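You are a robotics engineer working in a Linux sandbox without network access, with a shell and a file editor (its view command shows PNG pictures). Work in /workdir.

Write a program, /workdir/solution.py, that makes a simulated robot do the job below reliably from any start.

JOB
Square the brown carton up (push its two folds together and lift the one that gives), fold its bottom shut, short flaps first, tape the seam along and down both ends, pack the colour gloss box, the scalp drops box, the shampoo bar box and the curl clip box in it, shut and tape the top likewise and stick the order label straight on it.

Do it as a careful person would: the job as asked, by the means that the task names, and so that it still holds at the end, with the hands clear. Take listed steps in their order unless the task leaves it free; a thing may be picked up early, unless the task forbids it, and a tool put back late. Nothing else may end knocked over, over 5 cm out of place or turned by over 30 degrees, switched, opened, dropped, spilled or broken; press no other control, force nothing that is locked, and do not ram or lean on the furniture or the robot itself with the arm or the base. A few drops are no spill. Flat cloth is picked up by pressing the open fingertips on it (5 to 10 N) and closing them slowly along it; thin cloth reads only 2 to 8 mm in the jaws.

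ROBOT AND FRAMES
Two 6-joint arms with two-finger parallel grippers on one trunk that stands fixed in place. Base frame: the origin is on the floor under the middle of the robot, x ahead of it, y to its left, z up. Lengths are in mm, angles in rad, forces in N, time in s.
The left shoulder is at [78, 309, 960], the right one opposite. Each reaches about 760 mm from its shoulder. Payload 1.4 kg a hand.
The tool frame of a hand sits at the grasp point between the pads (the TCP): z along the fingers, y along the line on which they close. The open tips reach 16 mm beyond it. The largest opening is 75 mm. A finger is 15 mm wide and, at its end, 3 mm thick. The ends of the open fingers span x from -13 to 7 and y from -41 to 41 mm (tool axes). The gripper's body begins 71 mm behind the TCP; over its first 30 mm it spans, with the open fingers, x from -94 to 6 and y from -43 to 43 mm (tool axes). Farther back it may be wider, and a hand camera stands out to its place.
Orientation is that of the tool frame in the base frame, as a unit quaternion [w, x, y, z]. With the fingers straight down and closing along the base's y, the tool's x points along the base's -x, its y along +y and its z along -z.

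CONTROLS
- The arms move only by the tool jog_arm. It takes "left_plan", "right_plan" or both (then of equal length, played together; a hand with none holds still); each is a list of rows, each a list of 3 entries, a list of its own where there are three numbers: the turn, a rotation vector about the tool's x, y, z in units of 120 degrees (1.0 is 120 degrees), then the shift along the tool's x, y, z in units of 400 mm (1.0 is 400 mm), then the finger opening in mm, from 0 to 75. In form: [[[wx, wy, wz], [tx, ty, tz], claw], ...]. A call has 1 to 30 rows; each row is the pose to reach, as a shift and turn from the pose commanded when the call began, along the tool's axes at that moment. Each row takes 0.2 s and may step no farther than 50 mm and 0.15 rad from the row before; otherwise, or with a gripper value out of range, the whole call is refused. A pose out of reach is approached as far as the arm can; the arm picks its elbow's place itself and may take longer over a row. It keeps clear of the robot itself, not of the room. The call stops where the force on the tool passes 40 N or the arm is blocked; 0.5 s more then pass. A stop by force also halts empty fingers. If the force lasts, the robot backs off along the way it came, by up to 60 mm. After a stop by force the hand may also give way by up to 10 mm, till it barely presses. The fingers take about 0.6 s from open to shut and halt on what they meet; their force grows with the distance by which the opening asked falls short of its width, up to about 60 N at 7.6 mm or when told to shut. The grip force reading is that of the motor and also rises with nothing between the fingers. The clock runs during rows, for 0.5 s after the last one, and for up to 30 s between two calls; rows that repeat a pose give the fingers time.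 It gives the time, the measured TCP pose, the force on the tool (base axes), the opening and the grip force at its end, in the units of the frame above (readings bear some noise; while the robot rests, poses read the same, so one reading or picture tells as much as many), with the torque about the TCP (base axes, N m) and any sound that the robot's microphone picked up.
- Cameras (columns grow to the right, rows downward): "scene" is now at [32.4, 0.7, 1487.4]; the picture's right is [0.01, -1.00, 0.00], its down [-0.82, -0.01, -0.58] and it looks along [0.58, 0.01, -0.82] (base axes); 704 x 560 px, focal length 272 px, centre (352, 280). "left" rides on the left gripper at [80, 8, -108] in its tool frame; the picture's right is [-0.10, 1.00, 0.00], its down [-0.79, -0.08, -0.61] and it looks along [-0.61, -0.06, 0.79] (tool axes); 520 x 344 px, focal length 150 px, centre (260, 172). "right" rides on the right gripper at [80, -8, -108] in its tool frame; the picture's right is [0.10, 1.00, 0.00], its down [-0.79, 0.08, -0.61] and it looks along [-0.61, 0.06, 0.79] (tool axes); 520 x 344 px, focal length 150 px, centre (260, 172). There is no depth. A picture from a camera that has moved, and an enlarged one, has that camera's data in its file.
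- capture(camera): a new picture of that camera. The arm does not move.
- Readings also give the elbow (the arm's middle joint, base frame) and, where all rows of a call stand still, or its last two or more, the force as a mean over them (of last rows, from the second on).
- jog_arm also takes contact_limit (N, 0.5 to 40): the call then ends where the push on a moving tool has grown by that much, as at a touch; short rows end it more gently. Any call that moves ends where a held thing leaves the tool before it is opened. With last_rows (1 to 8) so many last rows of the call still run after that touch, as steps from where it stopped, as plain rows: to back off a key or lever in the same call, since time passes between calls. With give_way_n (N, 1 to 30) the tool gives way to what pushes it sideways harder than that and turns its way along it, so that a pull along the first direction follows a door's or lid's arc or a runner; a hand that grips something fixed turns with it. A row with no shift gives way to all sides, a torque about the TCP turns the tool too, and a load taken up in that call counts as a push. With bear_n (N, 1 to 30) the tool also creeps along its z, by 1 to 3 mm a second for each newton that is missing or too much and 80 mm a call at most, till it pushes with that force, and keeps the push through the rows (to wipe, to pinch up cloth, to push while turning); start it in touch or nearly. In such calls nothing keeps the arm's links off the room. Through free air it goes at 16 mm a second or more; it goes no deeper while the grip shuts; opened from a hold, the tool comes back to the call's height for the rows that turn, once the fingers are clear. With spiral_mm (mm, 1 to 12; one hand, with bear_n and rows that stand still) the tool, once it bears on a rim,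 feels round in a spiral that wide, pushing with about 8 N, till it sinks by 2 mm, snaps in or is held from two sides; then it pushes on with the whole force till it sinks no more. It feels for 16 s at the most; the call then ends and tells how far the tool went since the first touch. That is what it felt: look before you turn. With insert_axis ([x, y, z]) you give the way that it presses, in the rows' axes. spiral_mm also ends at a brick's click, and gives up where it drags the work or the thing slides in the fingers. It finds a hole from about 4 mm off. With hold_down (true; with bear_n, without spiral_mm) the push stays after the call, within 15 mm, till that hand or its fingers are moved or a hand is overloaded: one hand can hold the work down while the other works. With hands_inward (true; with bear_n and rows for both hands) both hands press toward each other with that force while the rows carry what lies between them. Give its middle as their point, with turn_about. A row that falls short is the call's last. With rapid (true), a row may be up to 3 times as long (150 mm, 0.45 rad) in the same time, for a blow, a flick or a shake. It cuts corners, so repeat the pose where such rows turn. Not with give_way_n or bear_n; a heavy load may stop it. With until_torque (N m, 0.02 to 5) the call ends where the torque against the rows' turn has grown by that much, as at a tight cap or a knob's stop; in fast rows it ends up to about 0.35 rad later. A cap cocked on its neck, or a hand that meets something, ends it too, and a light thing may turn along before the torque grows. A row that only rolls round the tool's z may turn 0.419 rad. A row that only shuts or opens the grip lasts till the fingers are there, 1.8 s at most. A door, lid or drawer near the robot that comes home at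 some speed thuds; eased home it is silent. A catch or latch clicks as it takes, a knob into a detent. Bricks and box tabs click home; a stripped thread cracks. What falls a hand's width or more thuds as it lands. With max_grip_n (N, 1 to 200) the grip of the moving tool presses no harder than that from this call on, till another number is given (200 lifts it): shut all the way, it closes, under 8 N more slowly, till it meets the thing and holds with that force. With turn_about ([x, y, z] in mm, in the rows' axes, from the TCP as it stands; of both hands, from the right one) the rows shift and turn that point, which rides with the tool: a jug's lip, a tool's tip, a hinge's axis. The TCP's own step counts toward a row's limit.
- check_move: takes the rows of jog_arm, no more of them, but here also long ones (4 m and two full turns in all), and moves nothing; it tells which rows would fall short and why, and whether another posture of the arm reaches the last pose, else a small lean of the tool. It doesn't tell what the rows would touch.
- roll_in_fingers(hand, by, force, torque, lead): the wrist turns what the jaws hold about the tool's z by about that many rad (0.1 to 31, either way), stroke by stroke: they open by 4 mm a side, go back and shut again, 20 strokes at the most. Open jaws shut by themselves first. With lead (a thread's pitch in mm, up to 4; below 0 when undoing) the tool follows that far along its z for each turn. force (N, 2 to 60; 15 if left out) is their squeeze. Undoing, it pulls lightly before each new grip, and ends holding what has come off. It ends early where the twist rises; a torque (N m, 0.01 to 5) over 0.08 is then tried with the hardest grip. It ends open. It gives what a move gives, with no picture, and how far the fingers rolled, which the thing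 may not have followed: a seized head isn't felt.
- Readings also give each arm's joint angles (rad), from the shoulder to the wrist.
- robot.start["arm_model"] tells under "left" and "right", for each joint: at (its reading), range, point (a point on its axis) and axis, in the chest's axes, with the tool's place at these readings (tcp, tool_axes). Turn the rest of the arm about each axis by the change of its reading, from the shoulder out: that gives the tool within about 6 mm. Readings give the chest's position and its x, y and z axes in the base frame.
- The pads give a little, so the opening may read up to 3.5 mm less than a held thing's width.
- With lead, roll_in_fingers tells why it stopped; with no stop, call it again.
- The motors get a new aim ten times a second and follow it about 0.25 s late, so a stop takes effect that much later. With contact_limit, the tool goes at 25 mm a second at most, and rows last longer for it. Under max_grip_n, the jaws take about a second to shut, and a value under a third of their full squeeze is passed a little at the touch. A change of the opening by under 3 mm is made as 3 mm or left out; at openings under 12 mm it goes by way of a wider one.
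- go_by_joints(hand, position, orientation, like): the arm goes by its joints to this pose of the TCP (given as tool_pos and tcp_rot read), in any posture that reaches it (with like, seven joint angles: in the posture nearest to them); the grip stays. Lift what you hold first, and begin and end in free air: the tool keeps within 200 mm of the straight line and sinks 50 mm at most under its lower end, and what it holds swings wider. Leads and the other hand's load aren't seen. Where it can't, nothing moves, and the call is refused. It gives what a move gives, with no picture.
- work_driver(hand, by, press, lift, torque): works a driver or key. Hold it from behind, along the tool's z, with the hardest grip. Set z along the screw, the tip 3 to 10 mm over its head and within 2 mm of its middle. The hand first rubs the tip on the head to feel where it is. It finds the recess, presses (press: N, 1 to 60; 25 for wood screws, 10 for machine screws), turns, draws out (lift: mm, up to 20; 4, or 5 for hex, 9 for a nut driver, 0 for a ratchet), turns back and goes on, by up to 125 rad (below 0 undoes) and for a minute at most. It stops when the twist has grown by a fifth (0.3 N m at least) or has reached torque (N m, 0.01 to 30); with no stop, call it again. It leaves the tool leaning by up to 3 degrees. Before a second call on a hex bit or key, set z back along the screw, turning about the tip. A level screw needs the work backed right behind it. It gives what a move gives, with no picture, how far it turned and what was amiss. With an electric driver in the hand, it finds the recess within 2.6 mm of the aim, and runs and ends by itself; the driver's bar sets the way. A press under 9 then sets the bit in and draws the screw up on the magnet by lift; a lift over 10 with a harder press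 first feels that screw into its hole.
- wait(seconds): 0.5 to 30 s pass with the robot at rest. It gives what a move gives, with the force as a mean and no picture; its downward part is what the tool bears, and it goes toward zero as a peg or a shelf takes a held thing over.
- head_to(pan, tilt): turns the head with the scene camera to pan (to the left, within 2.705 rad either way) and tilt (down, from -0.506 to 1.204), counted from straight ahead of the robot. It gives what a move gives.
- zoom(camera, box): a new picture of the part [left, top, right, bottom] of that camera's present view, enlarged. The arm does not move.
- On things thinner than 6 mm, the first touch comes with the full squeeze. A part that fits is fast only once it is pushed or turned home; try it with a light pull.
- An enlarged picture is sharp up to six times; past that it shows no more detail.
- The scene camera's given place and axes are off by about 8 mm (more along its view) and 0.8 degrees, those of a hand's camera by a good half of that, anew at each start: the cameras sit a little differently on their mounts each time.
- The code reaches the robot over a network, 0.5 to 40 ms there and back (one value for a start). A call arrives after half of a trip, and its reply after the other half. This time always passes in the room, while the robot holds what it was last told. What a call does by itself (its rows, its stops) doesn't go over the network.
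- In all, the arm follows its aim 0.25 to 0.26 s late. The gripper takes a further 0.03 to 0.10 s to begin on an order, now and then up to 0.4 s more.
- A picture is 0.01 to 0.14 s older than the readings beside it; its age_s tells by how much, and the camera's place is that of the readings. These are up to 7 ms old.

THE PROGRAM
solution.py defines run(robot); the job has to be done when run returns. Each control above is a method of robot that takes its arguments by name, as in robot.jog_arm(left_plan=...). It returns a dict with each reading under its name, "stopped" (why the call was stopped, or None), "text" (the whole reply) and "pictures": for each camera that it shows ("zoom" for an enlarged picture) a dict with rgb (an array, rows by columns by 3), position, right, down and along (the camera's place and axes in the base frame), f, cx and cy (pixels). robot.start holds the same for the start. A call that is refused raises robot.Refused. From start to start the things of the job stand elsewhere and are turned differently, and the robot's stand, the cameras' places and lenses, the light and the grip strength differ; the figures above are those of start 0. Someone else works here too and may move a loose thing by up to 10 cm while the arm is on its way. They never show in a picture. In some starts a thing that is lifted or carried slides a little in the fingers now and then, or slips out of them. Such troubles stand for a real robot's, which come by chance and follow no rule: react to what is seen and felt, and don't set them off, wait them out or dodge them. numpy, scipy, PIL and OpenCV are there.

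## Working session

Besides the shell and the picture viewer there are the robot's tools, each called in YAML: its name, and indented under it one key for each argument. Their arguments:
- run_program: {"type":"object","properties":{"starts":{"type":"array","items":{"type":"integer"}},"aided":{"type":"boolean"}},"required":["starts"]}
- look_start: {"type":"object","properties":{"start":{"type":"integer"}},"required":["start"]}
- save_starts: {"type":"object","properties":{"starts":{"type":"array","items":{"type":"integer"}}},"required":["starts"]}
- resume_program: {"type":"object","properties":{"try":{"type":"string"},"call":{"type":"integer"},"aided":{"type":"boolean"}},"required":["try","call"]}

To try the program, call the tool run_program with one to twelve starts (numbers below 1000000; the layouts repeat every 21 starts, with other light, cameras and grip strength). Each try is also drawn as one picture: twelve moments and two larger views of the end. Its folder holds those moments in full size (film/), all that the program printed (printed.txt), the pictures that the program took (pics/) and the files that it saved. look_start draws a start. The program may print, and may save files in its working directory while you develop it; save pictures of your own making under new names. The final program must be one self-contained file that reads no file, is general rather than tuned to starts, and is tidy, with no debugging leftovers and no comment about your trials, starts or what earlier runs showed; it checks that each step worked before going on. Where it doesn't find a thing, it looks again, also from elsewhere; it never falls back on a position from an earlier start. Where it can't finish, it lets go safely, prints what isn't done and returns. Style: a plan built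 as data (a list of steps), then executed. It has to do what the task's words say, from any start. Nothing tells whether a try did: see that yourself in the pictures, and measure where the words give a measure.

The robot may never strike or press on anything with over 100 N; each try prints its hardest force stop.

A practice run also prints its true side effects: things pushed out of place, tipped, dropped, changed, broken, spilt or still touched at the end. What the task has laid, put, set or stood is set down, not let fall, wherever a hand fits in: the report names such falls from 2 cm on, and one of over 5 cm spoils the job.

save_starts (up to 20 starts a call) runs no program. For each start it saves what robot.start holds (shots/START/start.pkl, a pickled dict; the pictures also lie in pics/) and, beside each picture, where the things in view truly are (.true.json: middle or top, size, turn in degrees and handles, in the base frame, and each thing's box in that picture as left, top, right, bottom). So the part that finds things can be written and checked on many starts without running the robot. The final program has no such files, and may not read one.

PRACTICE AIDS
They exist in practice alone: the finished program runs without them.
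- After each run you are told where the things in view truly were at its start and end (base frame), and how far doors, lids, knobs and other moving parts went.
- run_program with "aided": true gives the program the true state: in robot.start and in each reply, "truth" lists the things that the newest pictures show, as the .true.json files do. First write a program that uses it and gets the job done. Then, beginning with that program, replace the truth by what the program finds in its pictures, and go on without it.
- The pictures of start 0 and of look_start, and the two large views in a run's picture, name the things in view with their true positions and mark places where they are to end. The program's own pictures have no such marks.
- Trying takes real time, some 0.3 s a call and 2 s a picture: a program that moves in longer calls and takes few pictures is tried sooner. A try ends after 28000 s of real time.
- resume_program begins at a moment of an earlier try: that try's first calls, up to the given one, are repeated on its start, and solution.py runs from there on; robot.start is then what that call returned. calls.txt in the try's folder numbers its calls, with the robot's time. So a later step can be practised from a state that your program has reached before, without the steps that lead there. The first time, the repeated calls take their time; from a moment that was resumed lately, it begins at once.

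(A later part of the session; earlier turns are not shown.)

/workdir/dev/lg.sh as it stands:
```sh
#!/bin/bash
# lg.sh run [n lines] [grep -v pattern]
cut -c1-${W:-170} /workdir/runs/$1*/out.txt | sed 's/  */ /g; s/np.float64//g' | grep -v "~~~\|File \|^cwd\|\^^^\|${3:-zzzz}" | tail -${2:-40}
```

```bash
cd /workdir && cat src/10_geometry.py src/20_arms.py
```

```text
"""Makes up a flat carton, packs four boxes in it, tapes it shut and labels it.

Lengths are in mm, forces in N, and angles in degrees except those of the joints.
"""
from contextlib import suppress
from dataclasses import dataclass, field, replace
from functools import cached_property, lru_cache
from itertools import combinations, product

import cv2
import numpy as np
from scipy import ndimage, optimize, sparse
from scipy.spatial.transform import Rotation

# ---------------------------------------------------------------- geometry

EX, EY, EZ = np.eye(3)
ZERO = np.zeros(3)


class Failed(Exception):
    """A step did not come out as it should."""


def vec(*values):
    return np.array(values, float)


def grid(*ranges):
    return [vec(*values) for values in product(*(np.arange(*limits) for limits in ranges))]


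def norm(v):
    return float(np.linalg.norm(v))


def unit(v):
    return np.asarray(v, float) / norm(v)


def sin(degrees):
    return np.sin(np.radians(degrees))


def cos(degrees):
    return np.cos(np.radians(degrees))


def heading(degrees):
    return vec(cos(degrees), sin(degrees), 0)


def azimuth(v):
    return float(np.degrees(np.arctan2(v[1], v[0])))


def wrap(degrees, period=360):
    return (degrees + period / 2) % period - period / 2


def level(v):
    return vec(v[0], v[1], 0)


def rot(axis, degrees):
    return Rotation.from_rotvec(unit(axis) * np.radians(degrees)).as_matrix()


def rotvec(R):
    return Rotation.from_matrix(R).as_rotvec()


def turned(v):
    return Rotation.from_rotvec(v).as_matrix()


def frame(z, x=None, y=None):
    """Axes with the given z, and x or y as near to the given one as can be."""
    z = unit(z)
    if x is None:
        x = np.cross(y, z)
    x = unit(x - z * (z @ x))
    return np.column_stack([x, np.cross(z, x), z])


@dataclass
class Solid:
    """A box in space: its middle, its axes as columns, and its size along them."""
    centre: np.ndarray
    axes: np.ndarray
    size: np.ndarray

    def at(self, x, y, z):
        return self.centre + self.axes @ vec(x, y, z)

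    @property
    def yaw(self):
        return azimuth(self.axes[:, 0])

    def bears(self, part):
        """A solid given in this one's axes, as it is in space."""
        return replace(part, centre=self.at(*part.centre), axes=self.axes @ part.axes)

    def local(self, other):
        """A solid as it is in this one's axes."""
        return replace(other, centre=(other.centre - self.centre) @ self.axes, axes=self.axes.T @ other.axes)

    def moved(self, shift, twist=0.0):
        return replace(self, centre=self.centre + shift, axes=rot(EZ, twist) @ self.axes)

    def corners(self):
        return self.centre + np.array(list(product((-0.5, 0.5), repeat=3))) * self.size @ self.axes.T

    def edges(self, eye=None):
        """The two ends of each edge, in its own axes."""
        corners = np.array(list(product((-0.5, 0.5), repeat=3))) * self.size
        return np.array([(corners[i], corners[i | bit]) for bit in (4, 2, 1) for i in range(8) if not i & bit])

    def slabs(self):
        """The normals of its pairs of faces, and their distances from the middle."""
        return self.axes.T, self.size / 2

    def outline(self):
        """Points along the edges, as spheres of no size."""
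        points = np.concatenate([np.linspace(a, b, int(norm(b - a) / 20) + 2) for a, b in Solid.edges(self)])
        return np.column_stack([self.centre + points @ self.axes.T, np.zeros(len(points))])

    def hides(self, eye, points):
        normals, halves = self.slabs()
        start, run = normals @ (eye - self.centre), (points - eye) @ normals.T + 1e-9
        crossings = np.sort([(side * np.maximum(halves - 0.3, 0) - start) / run for side in (-1, 1)], axis=0)
        return crossings[0].max(1).clip(0) < crossings[1].min(1).clip(None, 1)


class Drum(Solid):
    """A cylinder along its z."""

    def edges(self, eye=EX):
        """Its rims, and its two flanks as they show from the eye."""
        local, (radius, _, half) = (eye - self.centre) @ self.axes, self.size / 2
        spread = np.degrees(np.arccos(min(radius / max(norm(local[:2]), 1), 1)))
        flanks = [[radius * heading(azimuth(local) + side * spread) + z * EZ for z in (-half, half)] for side in (-1, 1)]
        return np.array(flanks + [[radius * heading(a + b) + z * EZ for b in (-6, 6)] for a in range(0, 360, 12) for z in (-half, half)])

    def slabs(self):
        normals = np.array([EZ] + [heading(a) for a in range(0, 180, 20)])
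        return normals @ self.axes.T, np.r_[self.size[2], np.full(9, 0.98 * self.size[0])] / 2


def place_of(thing):
    return vec(*thing.centre[:2], thing.yaw)


def standing(x, y, floor, yaw, size):
    return Solid(vec(x, y, floor + size[2] / 2), rot(EZ, yaw), vec(*size))


def gaps(spheres, solids):
    """Distance of each sphere (x, y, z, radius) from the nearest of the solids."""
    centres, axes, sizes = (np.array([getattr(s, k) for s in solids]) for k in ("centre", "axes", "size"))
    d = np.abs((spheres[None, :, :3] - centres[:, None]) @ axes) - sizes[:, None] / 2
    return (np.linalg.norm(np.maximum(d, 0), axis=2) + np.minimum(d.max(2), 0)).min(0) - spheres[:, 3]


def clearance(solids, others):
    return float(gaps(np.vstack([solid.outline() for solid in solids]), others).min())


def best_of(options, checks, enough=np.inf):
    """The best of some (cost, option) pairs, and its ease: the least that its checks give, 1 at most. An option is worth its ease less its cost.

    The checks are drawn one by one, and no more of them once the option cannot win; the first option that is easy enough ends the search.
    """
    best, easy, worth = None, -np.inf, -np.inf
    for cost, option in sorted(options, key=lambda pair: pair[0]):
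        if 1 - cost <= worth or easy >= enough:
            break
        ease = 1.0
        for value in checks(option):
            ease = min(ease, value)
            if ease - cost <= worth:
                break
        else:
            best, easy, worth = option, ease, ease - cost
    return best, easy


# ---------------------------------------------------------------- the arms

SIDE = {"left": 1, "right": -1}
OTHER = {"left": "right", "right": "left"}
DOWN = np.diag([-1.0, 1.0, -1.0])
LOW = vec(-2.583, -1.536, 0.30, -1.536, 0.035, -2.059)
HIGH = vec(3.019, 2.059, 3.054, 1.536, 3.107, 2.059)
STIFFNESS = vec(80, 80, 80, 10, 10, 10)
FRICTION = np.radians([0.42, 1.3, 1.3, 1.4, 1.0, 0.7])
SAG = np.radians([0.04, 0.06, 0.06, 0.5, 0.9, 0.9])
UPPER_ARM, FOREARM, FOREARM_RISE = 264.0, np.hypot(245, 60), np.arctan2(60, 245)
TIP = 16.0
OPEN = 75.0


def shoulder_of(hand):
    return vec(60, 300 * SIDE[hand], 960)


def inverse(hand, p, R):
    """Joint angles for a tool pose; beyond reach the elbow's angle comes out under its limit."""
    s = SIDE[hand]
    z = R[:, 2]
    w = p - 166.3 * z - 44 * R[:, 0] - shoulder_of(hand)
    yaw = np.arctan2(w[1], w[0])
    out, across = vec(np.cos(yaw), np.sin(yaw), 0), vec(-np.sin(yaw), np.cos(yaw), 0)
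    pitch = np.arctan2(-z[2], z @ out)
    r, h = np.hypot(w[0], w[1]) - 20 - 74 * np.cos(pitch), w[2] + 74 * np.sin(pitch)
    span = np.hypot(r, h)
    shoulder = np.arctan2(r, h) - np.arccos(np.clip((UPPER_ARM**2 + span**2 - FOREARM**2) / (2 * UPPER_ARM * span), -1, 1))
    fore = FOREARM_RISE - np.arctan2(h - UPPER_ARM * np.cos(shoulder), r - UPPER_ARM * np.sin(shoulder))
    elbow = fore - shoulder + np.pi / 2 - max(0.0, span - UPPER_ARM - FOREARM) / 100
    x0 = -np.sin(pitch) * out - np.cos(pitch) * EZ
    roll = np.arctan2(-R[:, 1] @ x0, R[:, 0] @ x0)
    return vec(-s * yaw, shoulder, elbow, pitch - fore, np.pi / 2 + s * np.arcsin(np.clip(z @ across, -1, 1)), -s * roll)


def turn_about(axis, angle):
    R, i, j = np.eye(3), (axis + 1) % 3, (axis + 2) % 3
    R[i, i] = R[j, j] = np.cos(angle)
    R[j, i] = np.sin(angle)
    R[i, j] = -R[j, i]
    return R


def chain(hand, q):
    """Tool position and axes, and a point on and the direction of each joint's axis."""
    s = SIDE[hand]
    R0 = turn_about(2, -s * q[0])
    R1 = R0 @ turn_about(1, q[1])
    R2 = R1 @ turn_about(1, q[2] - np.pi / 2)
    R3 = R2 @ turn_about(1, q[3])
    R4 = R3 @ turn_about(2, s * (q[4] - np.pi / 2))
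    R5 = R4 @ turn_about(0, -s * q[5])
    base = shoulder_of(hand)
    shoulder = base + 20 * R0[:, 0]
    elbow = shoulder + UPPER_ARM * R1[:, 2]
    wrist = elbow + R2 @ vec(245, 0, 60)
    hub = wrist + 74 * R3[:, 0]
    tcp = hub + R5 @ vec(166.3, 0, -44)
    axes = np.array([-s * EZ, R0[:, 1], R0[:, 1], R0[:, 1], s * R3[:, 2], -s * R4[:, 0]])
    return tcp, np.column_stack([-R5[:, 2], R5[:, 1], R5[:, 0]]), np.array([base, shoulder, elbow, wrist, hub, hub]), axes


def jacobian(hand, q):
    tcp, _, points, axes = chain(hand, q)
    return np.vstack([np.cross(axes, tcp - points).T / 1000, axes.T])


def droop(hand, q):
    """How far the gears, behind the readings, give way to the arm's own weight."""
    tcp, R, points, axes = chain(hand, q)
    centres = [*(points[1:4] + points[2:5]) / 2, tcp + R @ vec(-40, 0, -110)]
    torque = np.zeros(6)
    for centre, weight, joints in zip(centres, (12.8, 9.8, 4.4, 7.4), (2, 3, 4, 6)):
        torque[:joints] += (axes * np.cross((centre - points) / 1000, -weight * EZ)).sum(1)[:joints]
    return SAG * torque


@dataclass
class Way:
    """A waypoint: TCP position, tool axes, opening, and the force and torque to exert there. None keeps the last."""
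    p: np.ndarray = None
    R: np.ndarray = None
    grip: float = None
    force: np.ndarray = None
    torque: np.ndarray = None

    def after(self, last):
        return replace(last, **{k: v for k, v in vars(self).items() if v is not None})

    def toward(self, other, f):
        R = self.R @ Rotation.from_rotvec(rotvec(self.R.T @ other.R) * f).as_matrix()
        return Way(self.p + f * (other.p - self.p), R, other.grip,
                   self.force + f * (other.force - self.force), self.torque + f * (other.torque - self.torque))

    def moved(self, shift, force=None):
        return replace(self, p=self.p + shift, force=self.force if force is None else force)

    @property
    def tip(self):
        return self.p + TIP * self.R[:, 2]


def tip_at(point, R, grip=0.0, force=ZERO):
    return Way(point - TIP * R[:, 2], R, grip, force, np.cross(TIP * R[:, 2], force) / 1000)


def touching(point, way, R, push=0.0):
    """The shut fingertips' foremost corner on a face, pushing this way into it; a push under 0 is a gap of so many mm."""
    corner = vec(-2.5, 0, 0) + vec(6.5, 3, 0) * np.clip(5 * way @ R, -1, 1)
    return tip_at(point - R @ corner - max(-push, 0) * way, R, force=max(push, 0) * way)


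@dataclass
class Load:
    """What a hand holds, in tool axes: its weight, its centre of mass and spheres that wrap it."""
    weight: float = 0.0
    centre: np.ndarray = field(default_factory=lambda: ZERO)
    spheres: np.ndarray = field(default_factory=lambda: np.empty((0, 4)))


@lru_cache(maxsize=None)
def hand_spheres(hand, grip):
    """Spheres that wrap the fingers (from the tips on), the gripper and its camera, in tool axes."""
    finger = [(-3, 2, 11, 6), (-3, 3, 0, 8), (-5, 5, -15, 10), (-6, 7, -34, 12), (-24, 7, -38, 11), (-8, 11, -56, 15), (-34, 11, -58, 15), (-60, 9, -63, 12)]
    fingers = [(x, s * (grip / 2 + y), z, r) for x, y, z, r in finger for s in (1, -1)]
    body = [(x, y, -88, 22) for x in (-76, -44, -12) for y in (-26, 0, 26)]
    motor = [(-44, 0, -125, 36), (-44, 0, -166, 40)]
    camera = [(80, 8 * SIDE[hand], -108, 20), (52, 4 * SIDE[hand], -112, 14), (22, 0, -112, 16)]
    return np.array(fingers + body + motor + camera, float)


class Arm:
    """One arm's true state, and what its soft joints must be told to get where they should be.

    Apart from what they sag, its true joint angles lie by zero off their readings, and the whole arm by shift off its drawing.
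    """

    def __init__(self, hand, reading):
        self.hand, self.zero, self.shift = hand, np.zeros(6), ZERO
        self.band = np.array([-FRICTION, FRICTION])
        self.sense = np.zeros(6, int)
        self.load = Load()
        self.goal = Way(None, DOWN, OPEN, ZERO, ZERO)
        self.read(reading)
        self.command = self.reading.copy()
        self.goal = replace(self.goal, p=self.p, R=self.R)

    def read(self, reading):
        self.reading = np.delete(reading[self.hand + "_joint angles"], 2)
        self.width = reading[self.hand + "_width"]
        q = self.reading + self.zero
        self.q = q + droop(self.hand, q) - SAG * self.effort(self.goal, q)
        self.p, self.R = self.pose(self.q)

    def pose(self, q):
        p, R = chain(self.hand, q)[:2]
        return p + self.shift, R

    def solve(self, way):
        return inverse(self.hand, way.p - self.shift, way.R)

    def within(self, q, room):
        return np.clip(q, LOW + self.zero + room, HIGH + self.zero - room)

    def margin(self, way):
        """How far the joint nearest to a limit is from it at this waypoint."""
        q = self.solve(way) - self.zero
        return float(min((q - LOW).min(), (HIGH - q).min()))

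    @property
    def tip(self):
        return self.p + TIP * self.R[:, 2]

    @property
    def tool(self):
        return Solid(self.p, self.R, ZERO)

    def spheres(self, q, grip, loaded=True):
        tcp, R, (_, shoulder, elbow, wrist, hub, _), axes = chain(self.hand, q)
        local = np.vstack([hand_spheres(self.hand, round(grip)), (self.load if loaded else Load()).spheres])
        motor = [(*(wrist + f * (hub - wrist) + 65 * SIDE[self.hand] * axes[4]), 45) for f in (1.15, 0.55)]
        forearm = [(*(wrist + f * (elbow - wrist)), r) for f, r in ((0, 54), (0.25, 46), (0.5, 48), (0.75, 58), (1, 58))]
        upper_arm = [(*(elbow + f * (shoulder - elbow)), 55) for f in (0.25, 0.5)]
        return np.vstack([np.column_stack([tcp + local[:, :3] @ R.T, local[:, 3]]), motor, forearm, upper_arm]) + np.r_[self.shift, 0]

    def spheres_at(self, way):
        return self.spheres(self.solve(way), way.grip)

    def effort(self, way, q):
        """The joints' torques that bear the load and exert the force wanted."""
        up = self.load.weight * EZ
        return jacobian(self.hand, q).T @ np.r_[way.force + up, way.torque + np.cross(way.R @ self.load.centre / 1000, up)]

    def lead(self, way, q):
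        """By how much a command must differ from the true joint angles, were there no friction."""
        return self.effort(way, q) * (1 / STIFFNESS + SAG) - droop(self.hand, q) - self.zero

    def commands(self, ways):
        """Joint commands that lead the waypoints by what friction and force take."""
        at, out = self.q.copy(), []
        for way in ways:
            q = self.solve(way)
            moves = np.abs(q - at) > 0.0015
            self.sense = np.where(moves, np.sign(q - at), self.sense).astype(int)
            at = np.where(moves, q, at)
            friction = np.where(self.sense > 0, self.band[1], np.where(self.sense < 0, self.band[0], 0))
            out.append(np.clip(at + friction + self.lead(way, q), LOW + 0.015, HIGH - 0.015))
        return out

    def learn(self, before):
        """After a move through free air: take the lag of each joint that slid as its friction."""
        lag = self.command - self.q - self.lead(self.goal, self.q)
        short = (self.solve(self.goal) - self.q) * self.sense > 0
        for j, sense in enumerate(self.sense):
            if sense and (short[j] or abs(self.q[j] - before[j]) > 0.003):
                self.band[int(sense > 0), j] = sense * np.clip(sense * lag[j], 0, 2.2 * FRICTION[j])

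    def miss(self):
        return norm(self.p - self.goal.p), np.degrees(norm(rotvec(self.R.T @ self.goal.R)))


def apart(a, b):
    """The gap between two sets of spheres."""
    return float((np.linalg.norm(a[:, None, :3] - b[None, :, :3], axis=2) - a[:, None, 3] - b[None, :, 3]).min())


class Router:
    """Finds a way through free air for one arm, in joint space."""
    STRIDE = 0.06

    def __init__(self, arm, goal, solids, other=None):
        self.arm, self.solids, self.other = arm, solids, other
        self.clear = 28.0
        self.grips = {arm.goal.grip, goal.grip}
        self.start, self.end = arm.solve(arm.goal), arm.solve(goal)
        self.ends = [(s[:, :3], self.gaps(s)) for s in map(self.spheres, (self.start, self.end))]

    def spheres(self, q):
        return np.vstack([self.arm.spheres(q, grip) for grip in self.grips])

    def gaps(self, spheres):
        gap = gaps(spheres, self.solids)
        if self.other is not None:
            between = np.linalg.norm(spheres[:, None, :3] - self.other[None, :, :3], axis=2) - self.other[None, :, 3]
            gap = np.minimum(gap, between.min(1) - spheres[:, 3])
        return gap

    def free(self, q):
        """Clear of everything; near either end of the way, by as little as the end itself is."""
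        spheres = self.spheres(q)
        need = np.min([gap - 4 + 0.15 * np.linalg.norm(spheres[:, :3] - at, axis=1) for at, gap in self.ends], 0)
        return bool((self.gaps(spheres) >= np.minimum(need, self.clear)).all())

    def line(self, a, b):
        n = int(np.abs(b - a).max() / self.STRIDE) + 1
        return [a + (b - a) * k / n for k in range(1, n + 1)]

    def open(self, *nodes):
        return all(self.free(q) for a, b in zip(nodes, nodes[1:]) for q in self.line(a, b))

    def retreats(self, q):
        """Postures that lie a clear stretch up or back from this one."""
        p, R = self.arm.pose(q)
        shifts = [d * r for r in (50, 110, 180) for d in (EZ, -R[:, 2], unit(EZ - R[:, 2]))]
        postures = (self.arm.within(self.arm.solve(Way(p + shift, R)), 0.1) for shift in shifts)
        return [q] + [r for r in postures if self.open(q, r)]

    def nodes(self):
        if self.open(self.start, self.end):
            return [self.start, self.end]
        firsts, lasts = self.retreats(self.start), self.retreats(self.end)

        def length(vias):
            return np.abs(np.diff([self.start, *vias, self.end], axis=0)).max(1).sum()

        for vias in sorted(product(firsts, lasts), key=length)[:40]:
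            if self.open(*vias):
                return [self.start, *vias, self.end]
        rng = np.random.default_rng(0)
        for spread in np.linspace(0.2, 1.0, 250):
            a, b = firsts[rng.integers(len(firsts))], lasts[rng.integers(len(lasts))]
            via = self.arm.within(a + rng.random() * (b - a) + spread * rng.normal(size=6) * vec(0.7, 0.6, 0.6, 0.8, 0.6, 0.4), 0.1)
            if self.free(via) and self.open(a, via, b):
                return [self.start, a, via, b, self.end]
        return None

    def path(self):
        nodes = self.nodes()
        if nodes is None:
            self.clear = 10.0
            nodes = self.nodes()
        return nodes and [q for a, b in zip(nodes, nodes[1:]) if norm(b - a) > 1e-6 for q in self.line(a, b)] + [self.end]


class Body:
    """Moves the two arms."""

    def __init__(self, robot):
        self.robot = robot
        self.last = robot.start
        self.arms = {hand: Arm(hand, self.last) for hand in SIDE}
        self.left, self.right = self.arms["left"], self.arms["right"]

    def take(self, reply):
        self.last = reply
        for arm in self.arms.values():
            arm.read(reply)
        return reply

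    def spheres(self):
        return np.vstack([arm.spheres(arm.q, arm.width, loaded=False) for arm in self.arms.values()])

    def wait(self, seconds):
        self.take(self.robot.wait(seconds=seconds))

    def play(self, rows, **options):
        """Send joint commands with openings, cut up to suit the limits of a row and of a call."""
        def told(h, q):
            return chain(h, q)[:2]

        poses = {h: [told(h, self.arms[h].command) + (None, self.arms[h].command)] for h in rows}
        for row in zip(*rows.values()):
            parts = 1
            for h, (q, _) in zip(rows, row):
                (p, R), (p0, R0) = told(h, q), poses[h][-1][:2]
                parts = max(parts, int(norm(p - p0) / 46) + 1, int(norm(rotvec(R0.T @ R)) / 0.14) + 1)
            for h, (q, grip) in zip(rows, row):
                poses[h] += [told(h, part) + (grip, part) for part in np.linspace(poses[h][-1][3], q, parts + 1)[1:]]
        done, total = 0, len(poses[next(iter(rows))]) - 1
        while done < total:
            end = done + 1
            while end < min(done + 30, total) and all(np.trace(ps[done][1].T @ ps[end + 1][1]) > -0.5 for ps in poses.values()):
                end += 1
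            plans = {}
            for h, ps in poses.items():
                p0, R0 = ps[done][:2]
                plans[h + "_plan"] = [[(rotvec(R0.T @ R) / np.radians(120)).tolist(), (R0.T @ (p - p0) / 400).tolist(), float(grip)]
                                      for p, R, grip, _ in ps[done + 1:end + 1]]
            if self.take(self.robot.jog_arm(**plans, **options))["stopped"]:
                for arm in self.arms.values():
                    arm.command = arm.reading.copy()
                return False
            for h, ps in poses.items():
                self.arms[h].command = ps[end][3]
            done = end
        return True

    def move(self, left=None, right=None, step=35, turn=7, hold=0, exact=0, **options):
        """Straight from waypoint to waypoint, by at most step and turn a row; with exact, set right at the end so many times."""
        paths = {}
        for h, ways in (("left", left), ("right", right)):
            if ways is not None:
                paths[h] = [self.arms[h].goal]
                for way in ways if isinstance(ways, list) else [ways]:
                    paths[h].append(way.after(paths[h][-1]))
        fine = {h: [] for h in paths}
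        for i in range(1, max(map(len, paths.values()))):
            legs = {h: (path[min(i - 1, len(path) - 1)], path[min(i, len(path) - 1)]) for h, path in paths.items()}
            n = max(int(max(norm(b.p - a.p) / step, np.degrees(norm(rotvec(a.R.T @ b.R))) / turn, norm(b.force - a.force) / 3) - 1e-6) + 1
                    for a, b in legs.values())
            for h, (a, b) in legs.items():
                fine[h] += [a.toward(b, k / n) for k in range(1, n + 1)]
        for _ in range(exact + 1):
            before, rows = {h: self.arms[h].q.copy() for h in fine}, {}
            for h, ways in fine.items():
                ways = ways + ways[-1:] * max(hold, 2 if exact else 0)
                rows[h] = list(zip(self.arms[h].commands(ways), (way.grip for way in ways)))
                self.arms[h].goal = ways[-1]
            if not self.play(rows, **options):
                return False
            if exact:
                for h in fine:
                    self.arms[h].learn(before[h])
            if all(off < 1.5 and turned < 0.7 for off, turned in (self.arms[h].miss() for h in fine)):
                break
            fine = {h: ways[-1:] for h, ways in fine.items()}
        return True

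    def trace(self, stages, **pace):
        """Through both hands' waypoints stage by stage, making up at each for what they missed the last by: for work whose force is not well known."""
        offsets = dict.fromkeys(SIDE, ZERO)
        for stage in stages:
            if not self.move(**{h: way.moved(offsets[h]) for h, way in stage.items()}, hold=1, **pace):
                raise Failed("a hand has run into something")
            for h, way in stage.items():
                offset = offsets[h] + 0.7 * (way.p - self.arms[h].p)
                offsets[h] = offset * min(1, 20 / max(norm(offset), 1))
            log('  trace', *[f"{h[0]} {self.arms[h].tip} e={self.arms[h].p - way.p} o={offsets[h]}" for h, way in stage.items()])

    def follow(self, paths, goals, exact):
        """Along paths in joint space, all ending together."""
        n = max(len(path) for path in paths.values()) * 2 // 3 + 1
        ways = {}
        for h, path in paths.items():
            ways[h] = [Way(*self.arms[h].pose(path[int(np.ceil(len(path) * k / n)) - 1]), goals[h].grip if 3 * k > n else None, ZERO, ZERO)
                       for k in range(1, n)] + [goals[h]]
        free = self.move(**ways, step=46, turn=8)
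        for h in paths:
            self.remind(h)
        if not free or any(self.arms[h].miss()[0] > 30 for h in paths):
            raise Failed("an arm was held up on its way")
        if exact:
            self.move(**{h: Way() for h in paths}, exact=exact)

    def remind(self, hand):
        """Give the arm its command as a whole: a row that falls short leaves it aiming elsewhere."""
        q = self.arms[hand].command
        p, R = chain(hand, q)[:2]
        with suppress(self.robot.Refused):
            self.take(self.robot.go_by_joints(hand=hand, position=p.tolist(), like=np.insert(q, 2, 0).tolist(),
                                              orientation=np.roll(Rotation.from_matrix(R).as_quat(), 1).tolist()))

    def travel(self, solids, exact=0, **goals):
        """Through free air, round the solids and round each other."""
        goals = {h: way.after(replace(self.arms[h].goal, force=ZERO, torque=ZERO)) for h, way in goals.items()}
        now = {h: arm.spheres_at(arm.goal) for h, arm in self.arms.items()}
        if len(goals) == 2:
            paths = {h: Router(self.arms[h], goals[h], solids).path() for h in goals}
            if all(paths.values()):
                spheres = [[self.arms[h].spheres(path[int(f * (len(path) - 1))], goals[h].grip) for h, path in paths.items()]
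                           for f in np.linspace(0, 1, 25)]
                between = [apart(*pair) for pair in spheres]
                if min(between) >= min(35, between[0] - 2, between[-1] - 2):
                    return self.follow(paths, goals, exact)
        for order in (list(goals), list(goals)[::-1])[:len(goals)]:
            there, paths = dict(now), {}
            for h in order:
                paths[h] = Router(self.arms[h], goals[h], solids, there[OTHER[h]]).path()
                there[h] = self.arms[h].spheres_at(goals[h])
            if all(paths.values()):
                for h in order:
                    self.follow({h: paths[h]}, goals, exact)
                return None
        raise Failed("no free way for the arm")

    def eases(self, hand, stations, snug=False):
        """How comfortably the arm takes these waypoints, each among its solids: 1 with room to spare, 0 at a limit or in touch.

        The fingertips may touch, and the rest of the fingers needs less room than the hand; in a snug place, hardly any.
        """
        arm = self.arms[hand]
        for way, _ in stations:
            yield arm.margin(way) / 0.3
        for way, solids in stations:
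            gap = gaps(arm.spheres_at(way), solids)
            yield min(gap[6:16].min() / 12 + 0.8 * snug, gap[16:].min() / 25)
```

resume_program:
  try: "074_start12"
  call: 301
  aided: true

```text
start 12: the program ran to its end; ended at 1485 s after 476 calls; force stops 0; side effects: none; picture: runs/078_start12/film.png
truly, at the start (base frame, mm): brown carton middle [440.0, -145.0, 742.0], turned -90.0 degrees; colour gloss box middle [359.0, 245.0, 758.0], turned 14.0 degrees; brown carton inside top [398.0, -145.0, 818.0], turned -90.0 degrees; scalp drops box middle [491.0, 96.0, 758.0], turned 84.0 degrees; shampoo bar box middle [310.0, 81.0, 755.0], turned -53.0 degrees; curl clip box middle [533.0, 201.0, 752.0], turned -28.0 degrees; order label middle [590.0, 80.0, 815.0], turned -90.0 degrees; brown carton left bottom flap middle [358.0, -110.0, 748.0], turned to 0.0 degrees (shut 90.0, open 0.0); brown carton front bottom flap middle [354.0, -145.0, 742.0], turned to 0.0 degrees (shut 90.0, open 0.0); brown carton left wall middle [440.0, -110.0, 748.0], turned to 2.0 degrees (shut 90.0, open 0.0); brown carton back bottom flap middle [354.0, -295.0, 751.0], turned to 0.0 degrees (shut 90.0, open 0.0); brown carton left top flap middle [522.0, -110.0, 748.0], turned to 0.0 degrees (shut 90.0, open 0.0); brown carton front top flap middle [526.0, -145.0, 742.0], turned to 0.0 degrees (shut 90.0, open 0.0); brown carton back wall middle [440.0, -295.0, 751.0], turned to 178.0 degrees (shut 90.0, open 0.0); brown carton back top flap middle [526.0, -295.0, 751.0], turned to 0.0 degrees (shut 90.0, open 0.0); label feeder middle [616.0, 80.0, 777.0], turned -90.0 degrees
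truly, at the end (base frame, mm): brown carton middle [316.0, -127.0, 790.0], turned 106.0 degrees; colour gloss box middle [429.0, -132.0, 765.0], turned 15.0 degrees; brown carton inside top [390.0, -106.0, 748.0], turned 106.0 degrees; scalp drops box middle [374.0, -155.0, 765.0], turned 16.0 degrees; shampoo bar box middle [441.0, -149.0, 798.0], turned 15.0 degrees; curl clip box middle [374.0, -167.0, 796.0], turned -165.0 degrees; order label middle [590.0, 80.0, 815.0], turned -90.0 degrees; red tape gun middle [460.0, -539.0, 769.0], turned 10.0 degrees; brown carton left wall middle [420.0, -210.0, 790.0], turned to 87.5 degrees (shut 90.0, open 0.0); brown carton left top flap middle [420.0, -210.0, 872.0], turned to 0.0 degrees (shut 90.0, open 0.0); brown carton left bottom flap middle [408.0, -174.0, 746.0], turned to 89.9 degrees (shut 90.0, open 0.0)
truly, parts that move: brown carton left bottom flap turns from 90 (shut) to 0 (open) degrees: 0 at the start, 0 to 90.2 on the way, 89.9 at the end; brown carton front bottom flap turns from 90 (shut) to 0 (open) degrees: 0 at the start, 0 to 90.4 on the way, 90.2 at the end; brown carton left wall turns from 90 (shut) to 0 (open) degrees: 2 at the start, 2 to 87.7 on the way, 87.5 at the end; brown carton back bottom flap turns from 90 (shut) to 0 (open) degrees: 0 at the start, 0 to 90.3 on the way, 90.1 at the end; brown carton left top flap turns from 90 (shut) to 0 (open) degrees: 0 at the start, 0 to 0 on the way, 0 at the end; brown carton front top flap turns from 90 (shut) to 0 (open) degrees: 0 at the start, -0.7 to 2.9 on the way, -0.5 at the end; brown carton back wall turns from 90 (shut) to 0 (open) degrees: 178 at the start, 92.3 to 178 on the way, 92.5 at the end; brown carton back top flap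 turns from 90 (shut) to 0 (open) degrees: 0 at the start, -5.7 to 1.3 on the way, -0.2 at the end
```

```bash
cd /workdir && W=150 dev/lg.sh 078 150 "^aim\|confirm\| down \| free \| lift \| lower \| low \| set \| true \| near "
```

```text
 seen #302 [ 424.3 -100.8 864. ] psi=94.3 ang=87.8 fb=52 rb=89 bb=51 lb=89 s=[0.59, 0.59, 0.58, 0.44] moved=[0. 0.] 0.0
 TRUE #302 [ 427.7 -101.5 864. ] psi=94.7 ang=87.8 up=[-0. 0.] n=1
 seen #313 [ 418.7 -148.6 864. ] psi=105.1 ang=87.9 fb=52 rb=89 bb=51 lb=89 s=[0.56, 0.57] moved=[0.3 1.4] 0.1
 TRUE #313 [ 422.2 -149. 864. ] psi=105.3 ang=87.4 rb=90 lb=89 fb=53 bb=52 up=[-0. 0.] n=11
carry tape gun right [-50. -17.5 -4. ] [0.34, 0.0, -0.94] [ 461. -537.8 10. ] -> [ 461. -537.8 30. ]
 shut #328 t=661.6 r tip=[ 423. -560.4 749.9] e=[-0.6 -0.1 -0.6] re=[ 0.1 0.1 -0. ] w=21.8
 shut #353 t=699.6 r tip=[ 426.4 -575. 754.7] e=[ 0.4 0.6 -0.2] re=[0.1 0. 0.1] w=21.8
 shut #360 t=715.8 l tip=[402. -82.4 917.5] e=[0.2 3.4 2.7] re=[0.2 0.1 0.3] w=39.9
 seen #361 [ 417.8 -148.9 864. ] psi=105.0 ang=87.9 fb=90 rb=90 bb=90 lb=90 s=[0.56, 0.56] moved=[-0.9 -0.2] -0.0
 TRUE #361 [ 422. -149. 864.] psi=105.1 ang=87.6 lb=90 fb=90 bb=90 rb=90 up=[ 0. -0.] n=10
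 reseat [-0.2 0.1 2.3] [ 0.2 0.7 -0. ] 0.79
 roll #370 t=732.1 r tip=[ 499.3 -398.9 990.5] e=[-0.2 -3.8 0.9] re=[-0.8 -0.1 -0.6] w=21.8
 roll #371 t=736.3 r tip=[ 489.3 -363.2 1047.9] e=[-9.1 30. 7.9] re=[7.4 3.2 5. ] w=21.8
 roll #372 t=741.4 r tip=[ 475.8 -327.3 1078.3] e=[-11.8 25.3 -7.1] re=[7.3 4.3 3.7] w=21.8
 roll #373 t=745.4 r tip=[ 468.5 -297.8 1095.7] e=[-8.3 14. -7.3] re=[4. 3.2 2.2] w=21.8
 roll #374 t=751.1 r tip=[ 440.9 -167.2 1114.2] e=[ 0.5 7.7 -0.4] re=[1.6 0.6 1.3] w=21.8
 roll #379 t=765.3 r tip=[ 413.6 -62.2 1112.9] e=[ 0.3 11.4 1.1] re=[ 2.7 -0.3 1.2] w=21.8
 reseat [ 0.1 0.3 -1.7] [ 0.1 -0.7 0.1] 0.76
 seen #399 [ 419. -148.6 864. ] psi=104.9 ang=87.9 fb=90 rb=90 bb=90 lb=90 s=[0.49, 0.49, 0.36] moved=[1.2 0.3] -0.1
 TRUE #399 [ 422.9 -149.1 864. ] psi=105.1 ang=87.6 rb=90 up=[ 0. -0.] n=4
 tape [0.52, 0.54, 0.54, 0.54, 0.54, 0.53, 0.54, 0.54, 0.52, 0.52, 0.52, 0.5, 0.51]
 tape [0.44, 0.44, 0.43, 0.46, 0.44]
== tape1 done #404 t=810.0 cpu=11.5
 seen #405 [ 419.1 -148.6 864. ] psi=104.9 ang=88.0 fb=90 rb=90 bb=90 lb=90 s=[0.49, 0.49, 0.36, 0.49] moved=[0.1 0. ] -0.0
 TRUE #405 [ 422.9 -148.8 864. ] psi=105.2 ang=87.6 rb=90 bb=90 fb=90 lb=90 up=[0. 0.] n=9
 seen #419 [ 417.2 -154.8 864. ] psi=149.2 ang=87.7 fb=90 rb=90 bb=90 lb=90 s=[0.48, 0.48] moved=[-1.3 -4.8] 1.2
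 TRUE #419 [ 421. -154.5 864. ] psi=149.2 ang=87.6 rb=90 fb=90 bb=90 lb=90 up=[-0. 0.] n=11
 seen #436 [ 406.3 -165.8 864. ] psi=-132.0 ang=87.4 fb=90 rb=90 bb=90 lb=90 s=[0.49, 0.48] moved=[-12.2 -15.8] -10.0
 TRUE #436 [ 410. -166. 864.] psi=-132.1 ang=87.6 fb=90 rb=90 lb=90 bb=90 up=[-0. 0.] n=11
 seen #449 [ 419.1 -150.3 864. ] psi=-73.5 ang=88.1 fb=90 rb=90 bb=90 lb=90 s=[0.5, 0.5] moved=[ 0.7 -0.3] 1.5
 TRUE #449 [ 422.7 -150.8 864. ] psi=-73.2 ang=87.6 lb=90 rb=90 bb=90 fb=90 up=[0. 0.] n=11
 shut #463 t=919.0 r tip=[ 425. -571.9 753.5] e=[-0.1 0.5 -0.5] re=[0.1 0. 0.2] w=21.8
 shut #469 t=933.8 l tip=[389.4 -69.4 918.2] e=[-10.7 17.8 4.1] re=[3.4 2.8 0.5] w=39.7
 seen #470 [ 423. -149.3 864. ] psi=-73.6 ang=88.1 fb=90 rb=90 bb=90 lb=90 s=[0.5, 0.5] moved=[3.9 1.1] -0.1
 TRUE #470 [ 426.3 -149.7 864. ] psi=-73.1 ang=87.6 rb=90 bb=90 fb=90 lb=90 bt=-2 up=[-0. 0.] n=10
 reseat [ 1. -0.2 1.7] [ 0.2 0.9 -0.2] 0.79
 roll #478 t=949.2 r tip=[ 511.3 -397.6 991.3] e=[-1. -3.8 0.4] re=[-0.9 -0.4 -1. ] w=21.8
 roll #479 t=953.4 r tip=[ 494.6 -353.1 1052.6] e=[-16.4 38.3 11.3] re=[9.8 4.5 6.2] w=21.8
 roll #480 t=958.5 r tip=[ 485.9 -325.4 1083.1] e=[-13.4 25.9 -3.7] re=[7.1 4.1 3.5] w=21.8
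 roll #481 t=962.5 r tip=[ 477.1 -297.1 1096.5] e=[-10.4 13.6 -7.9] re=[3.9 3.3 1.5] w=21.8
 roll #482 t=968.2 r tip=[ 448. -167.1 1115.2] e=[ 0.6 7.1 -0.8] re=[1.5 0.6 1. ] w=21.8
 roll #487 t=982.2 r tip=[ 419.3 -63.7 1114.5] e=[1.5 9.5 1.3] re=[ 2.7 -0.4 1.3] w=21.8
 reseat [ 0.1 0.2 -0.6] [ 0.1 -0.1 0.2] 0.74
 seen #509 [ 420.6 -150.2 864. ] psi=-73.5 ang=87.9 fb=90 rb=90 bb=90 lb=90 s=[0.46, 0.46, 0.36] moved=[-2.4 -0.9] 0.0
 TRUE #509 [ 424.3 -149.9 864. ] psi=-73.4 ang=87.5 lb=90 up=[-0. 0.] n=5
 tape [0.5, 0.54, 0.53, 0.53, 0.53, 0.53, 0.53, 0.52, 0.53, 0.51, 0.51, 0.52, 0.52]
 tape [0.41, 0.45, 0.45, 0.45, 0.45]
== tape2 done #514 t=1031.1 cpu=15.3
 seen #515 [ 420.6 -150.2 864. ] psi=-73.5 ang=87.9 fb=90 rb=90 bb=90 lb=90 s=[0.47, 0.47] moved=[0. 0.] 0.0
 TRUE #515 [ 424.4 -149.9 864. ] psi=-73.4 ang=87.5 lb=90 fb=90 bb=90 up=[ 0. -0.] n=9
 seen #526 [ 311.9 -150.6 864. ] psi=-82.1 ang=88.0 fb=90 rb=90 bb=90 lb=90 s=[0.52, 0.52] moved=[ 6.4 -0.6] -2.1
 TRUE #526 [ 316.2 -151. 864. ] psi=-81.7 ang=87.5 lb=90 rb=90 bb=90 fb=90 up=[0. 0.] n=11
 seen #539 [ 446.9 -130.4 818.5] psi=-82.8 ang=88.0 fb=90 rb=90 bb=90 lb=90 s=[0.61, 0.62, 0.31] moved=[7.5 2.5] -0.7
 TRUE #539 [ 452. -132. 818.6] psi=-82.8 ang=87.5 lb=90 rb=90 fb=90 bb=90 up=[-0. 0.1] n=10
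 seen #540 [ 446.9 -130.5 818.5] psi=-82.8 ang=88.0 fb=90 rb=90 bb=90 lb=90 s=[0.62, 0.62] moved=[ 0. -0.1] -0.0
 TRUE #540 [ 452. -132. 818.6] psi=-82.8 ang=87.5 lb=90 rb=90 fb=90 bb=90 up=[-0. 0.1] n=10
 seen #551 [ 379.7 -146.4 818.4] psi=-78.6 ang=87.1 fb=90 rb=90 bb=90 lb=90 s=[0.6, 0.61] moved=[9.7 3.6] 1.4
 TRUE #551 [ 384.8 -146.3 818.6] psi=-78.6 ang=87.5 rb=90 lb=90 bb=90 fb=90 up=[-0.1 0. ] n=11
 seen #564 [ 454. -132.7 789.8] psi=-78.4 ang=87.1 fb=90 rb=90 bb=90 lb=90 s=[0.53, 0.53, 0.37] moved=[ 4.4 -0.3] 0.2
 TRUE #564 [ 456.2 -133.3 790. ] psi=-78.2 ang=87.5 rb=90 lb=90 bb=90 fb=90 up=[-0.1 -0. ] n=10
 seen #565 [ 454. -132.8 789.8] psi=-78.5 ang=87.1 fb=90 rb=90 bb=90 lb=90 s=[0.53, 0.53] moved=[-0.1 -0.1] -0.1
 TRUE #565 [ 456.2 -133.3 790. ] psi=-78.2 ang=87.5 rb=90 lb=90 bb=90 fb=90 up=[-0.1 -0. ] n=10
== upright done #565 t=1128.2 cpu=28.4
 seen #566 [ 453. -132.9 789.8] psi=-78.5 ang=87.1 fb=90 rb=90 bb=90 lb=90 s=[0.57, 0.57] moved=[-1. -0.2] -0.0
 TRUE #566 [ 456.2 -133.3 790. ] psi=-78.2 ang=87.5 rb=90 lb=90 bb=90 fb=90 up=[-0.1 -0. ] n=10
 seen #576 [ 386.1 -101.8 789.8] psi=-74.2 ang=87.1 fb=90 rb=90 bb=90 lb=90 s=[0.57, 0.58] moved=[6.1 1.8] 0.8
 TRUE #576 [ 390. -102.5 790. ] psi=-73.9 ang=87.5 rb=90 lb=90 fb=90 up=[0. 0.] n=11
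carry colour gloss box left [ 0. -7.4 14.3] [0.0, -0.71, -0.71] [353.6 248.1 14.3] -> [ 422.6 -135.1 15.8]
 ?? #584 r e=[-0.1 0.7 5.1] p=[ 169.9 -559.3 1005.1] q=[-1.17, 0.19, 1.53, 1.41, 1.57, -0.13] dq=[-0.1 1.1 0.1 -0.1 -0.1 0.1] cmd=[-0.3 -1.2 -1
 shut #590 t=1183.3 l tip=[359.3 223.9 760.2] e=[ 0.3 -1.9 0.3] re=[-0.3 -0.3 -0.5] w=35.4
 reseat [-1.4 -0.5 -1.7] [-0. -0.3 -0.3] 1.1
== colour done #610 t=1213.5 cpu=12.5
 seen #611 [ 386.1 -101.8 789.8] psi=-74.2 ang=87.1 fb=90 rb=90 bb=90 lb=90 s=[0.55, 0.54] moved=[0. 0.] 0.0
 TRUE #611 [ 390. -102.5 790. ] psi=-73.9 ang=87.5 lb=90 bb=90 fb=90 up=[0. 0.] n=11
carry scalp drops box left [ 0. -3.7 14.3] [0.0, -0.71, -0.71] [486.2 97.9 83.8] -> [ 374.8 -157. 15.8]
 shut #625 t=1249.0 l tip=[501.2 94.1 757.6] e=[-0.6 -0.6 -0.8] re=[-0.2 -0.2 0.1] w=35.5
 reseat [-0.9 -0.8 -0.3] [-0.1 -0. -0.2] 1.1
== scalp done #645 t=1278.6 cpu=9.7
 seen #649 [ 386.3 -101.9 789.8] psi=-74.2 ang=87.1 fb=90 rb=90 bb=90 lb=90 s=[0.56, 0.56] moved=[ 0.2 -0.2] -0.0
 TRUE #649 [ 389.5 -101.9 789.9] psi=-73.8 ang=87.1 up=[0.1 0. ] n=2
carry shampoo bar box left [ 0. 0.8 11.3] [0.0, -0.71, -0.71] [432.3 337.8 96.4] -> [ 428.6 -152.3 15.8]
 ?? #654 l e=[-1.5 -0.1 -5. ] p=[429.9 337.5 816.4] q=[-0.09, 0.31, 2.4, -0.34, 1.59, 0.02] dq=[ 0. -0.8 -0. 0.2 0. 0.1] cmd=[-0.2 0.8 0.7 -
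 shut #660 t=1310.7 l tip=[445.4 338.4 754.2] e=[ 1.1 -0.1 0.6] re=[-0. -0.3 0.1] w=49.2
 reseat [-0.5 -0.9 1.1] [-0.1 1.3 -0.1] 1.02
== shampoo done #682 t=1342.9 cpu=7.8
 seen #683 [ 387.5 -101.2 789.8] psi=-74.5 ang=87.1 fb=90 rb=90 bb=90 lb=90 s=[0.55, 0.55] moved=[1.2 0.7] -0.2
 TRUE #683 [ 390.8 -102.1 790. ] psi=-74.3 ang=87.5 lb=90 bb=90 fb=90 up=[-0. 0.] n=11
carry curl clip box left [ 0. -2.8 13.3] [0.0, 0.17, -0.98] [527.6 203.6 -28.1] -> [408.4 335.7 -84.1]
 shut #699 t=1377.9 l tip=[528.2 205.9 750.9] e=[3.8 2. 3. ] re=[ 0. -0.6 0.3] w=44.2
 reseat [-1.7 -2.3 0.8] [ 0. 1.4 -0.2] 1.25
carry curl clip box left [ 0. -1.6 8.8] [0.0, 0.71, -0.71] [404. 337.3 -83.7] -> [ 374.7 -167.1 -164.5]
 shut #726 t=1413.8 l tip=[418.1 335.7 750.1] e=[ 2. -0.3 0.4] re=[ 0.1 -0.5 -0.1] w=44.3
 reseat [ 0.2 -1.2 0.4] [-0.1 1. -0.1] 1.11
== curl done #748 t=1445.1 cpu=9.4
carry tape gun right [-50. -17.5 -4. ] [0.34, 0.0, -0.94] [ 454.1 -535. 29.1] -> [ 461. -537.8 10. ]
 shut #761 t=1465.2 r tip=[ 428.8 -567.6 752. ] e=[0.8 0.8 0.9] re=[ 0.1 -0. -0. ] w=21.8
== gunback done #777 t=1484.8 cpu=0.8
```

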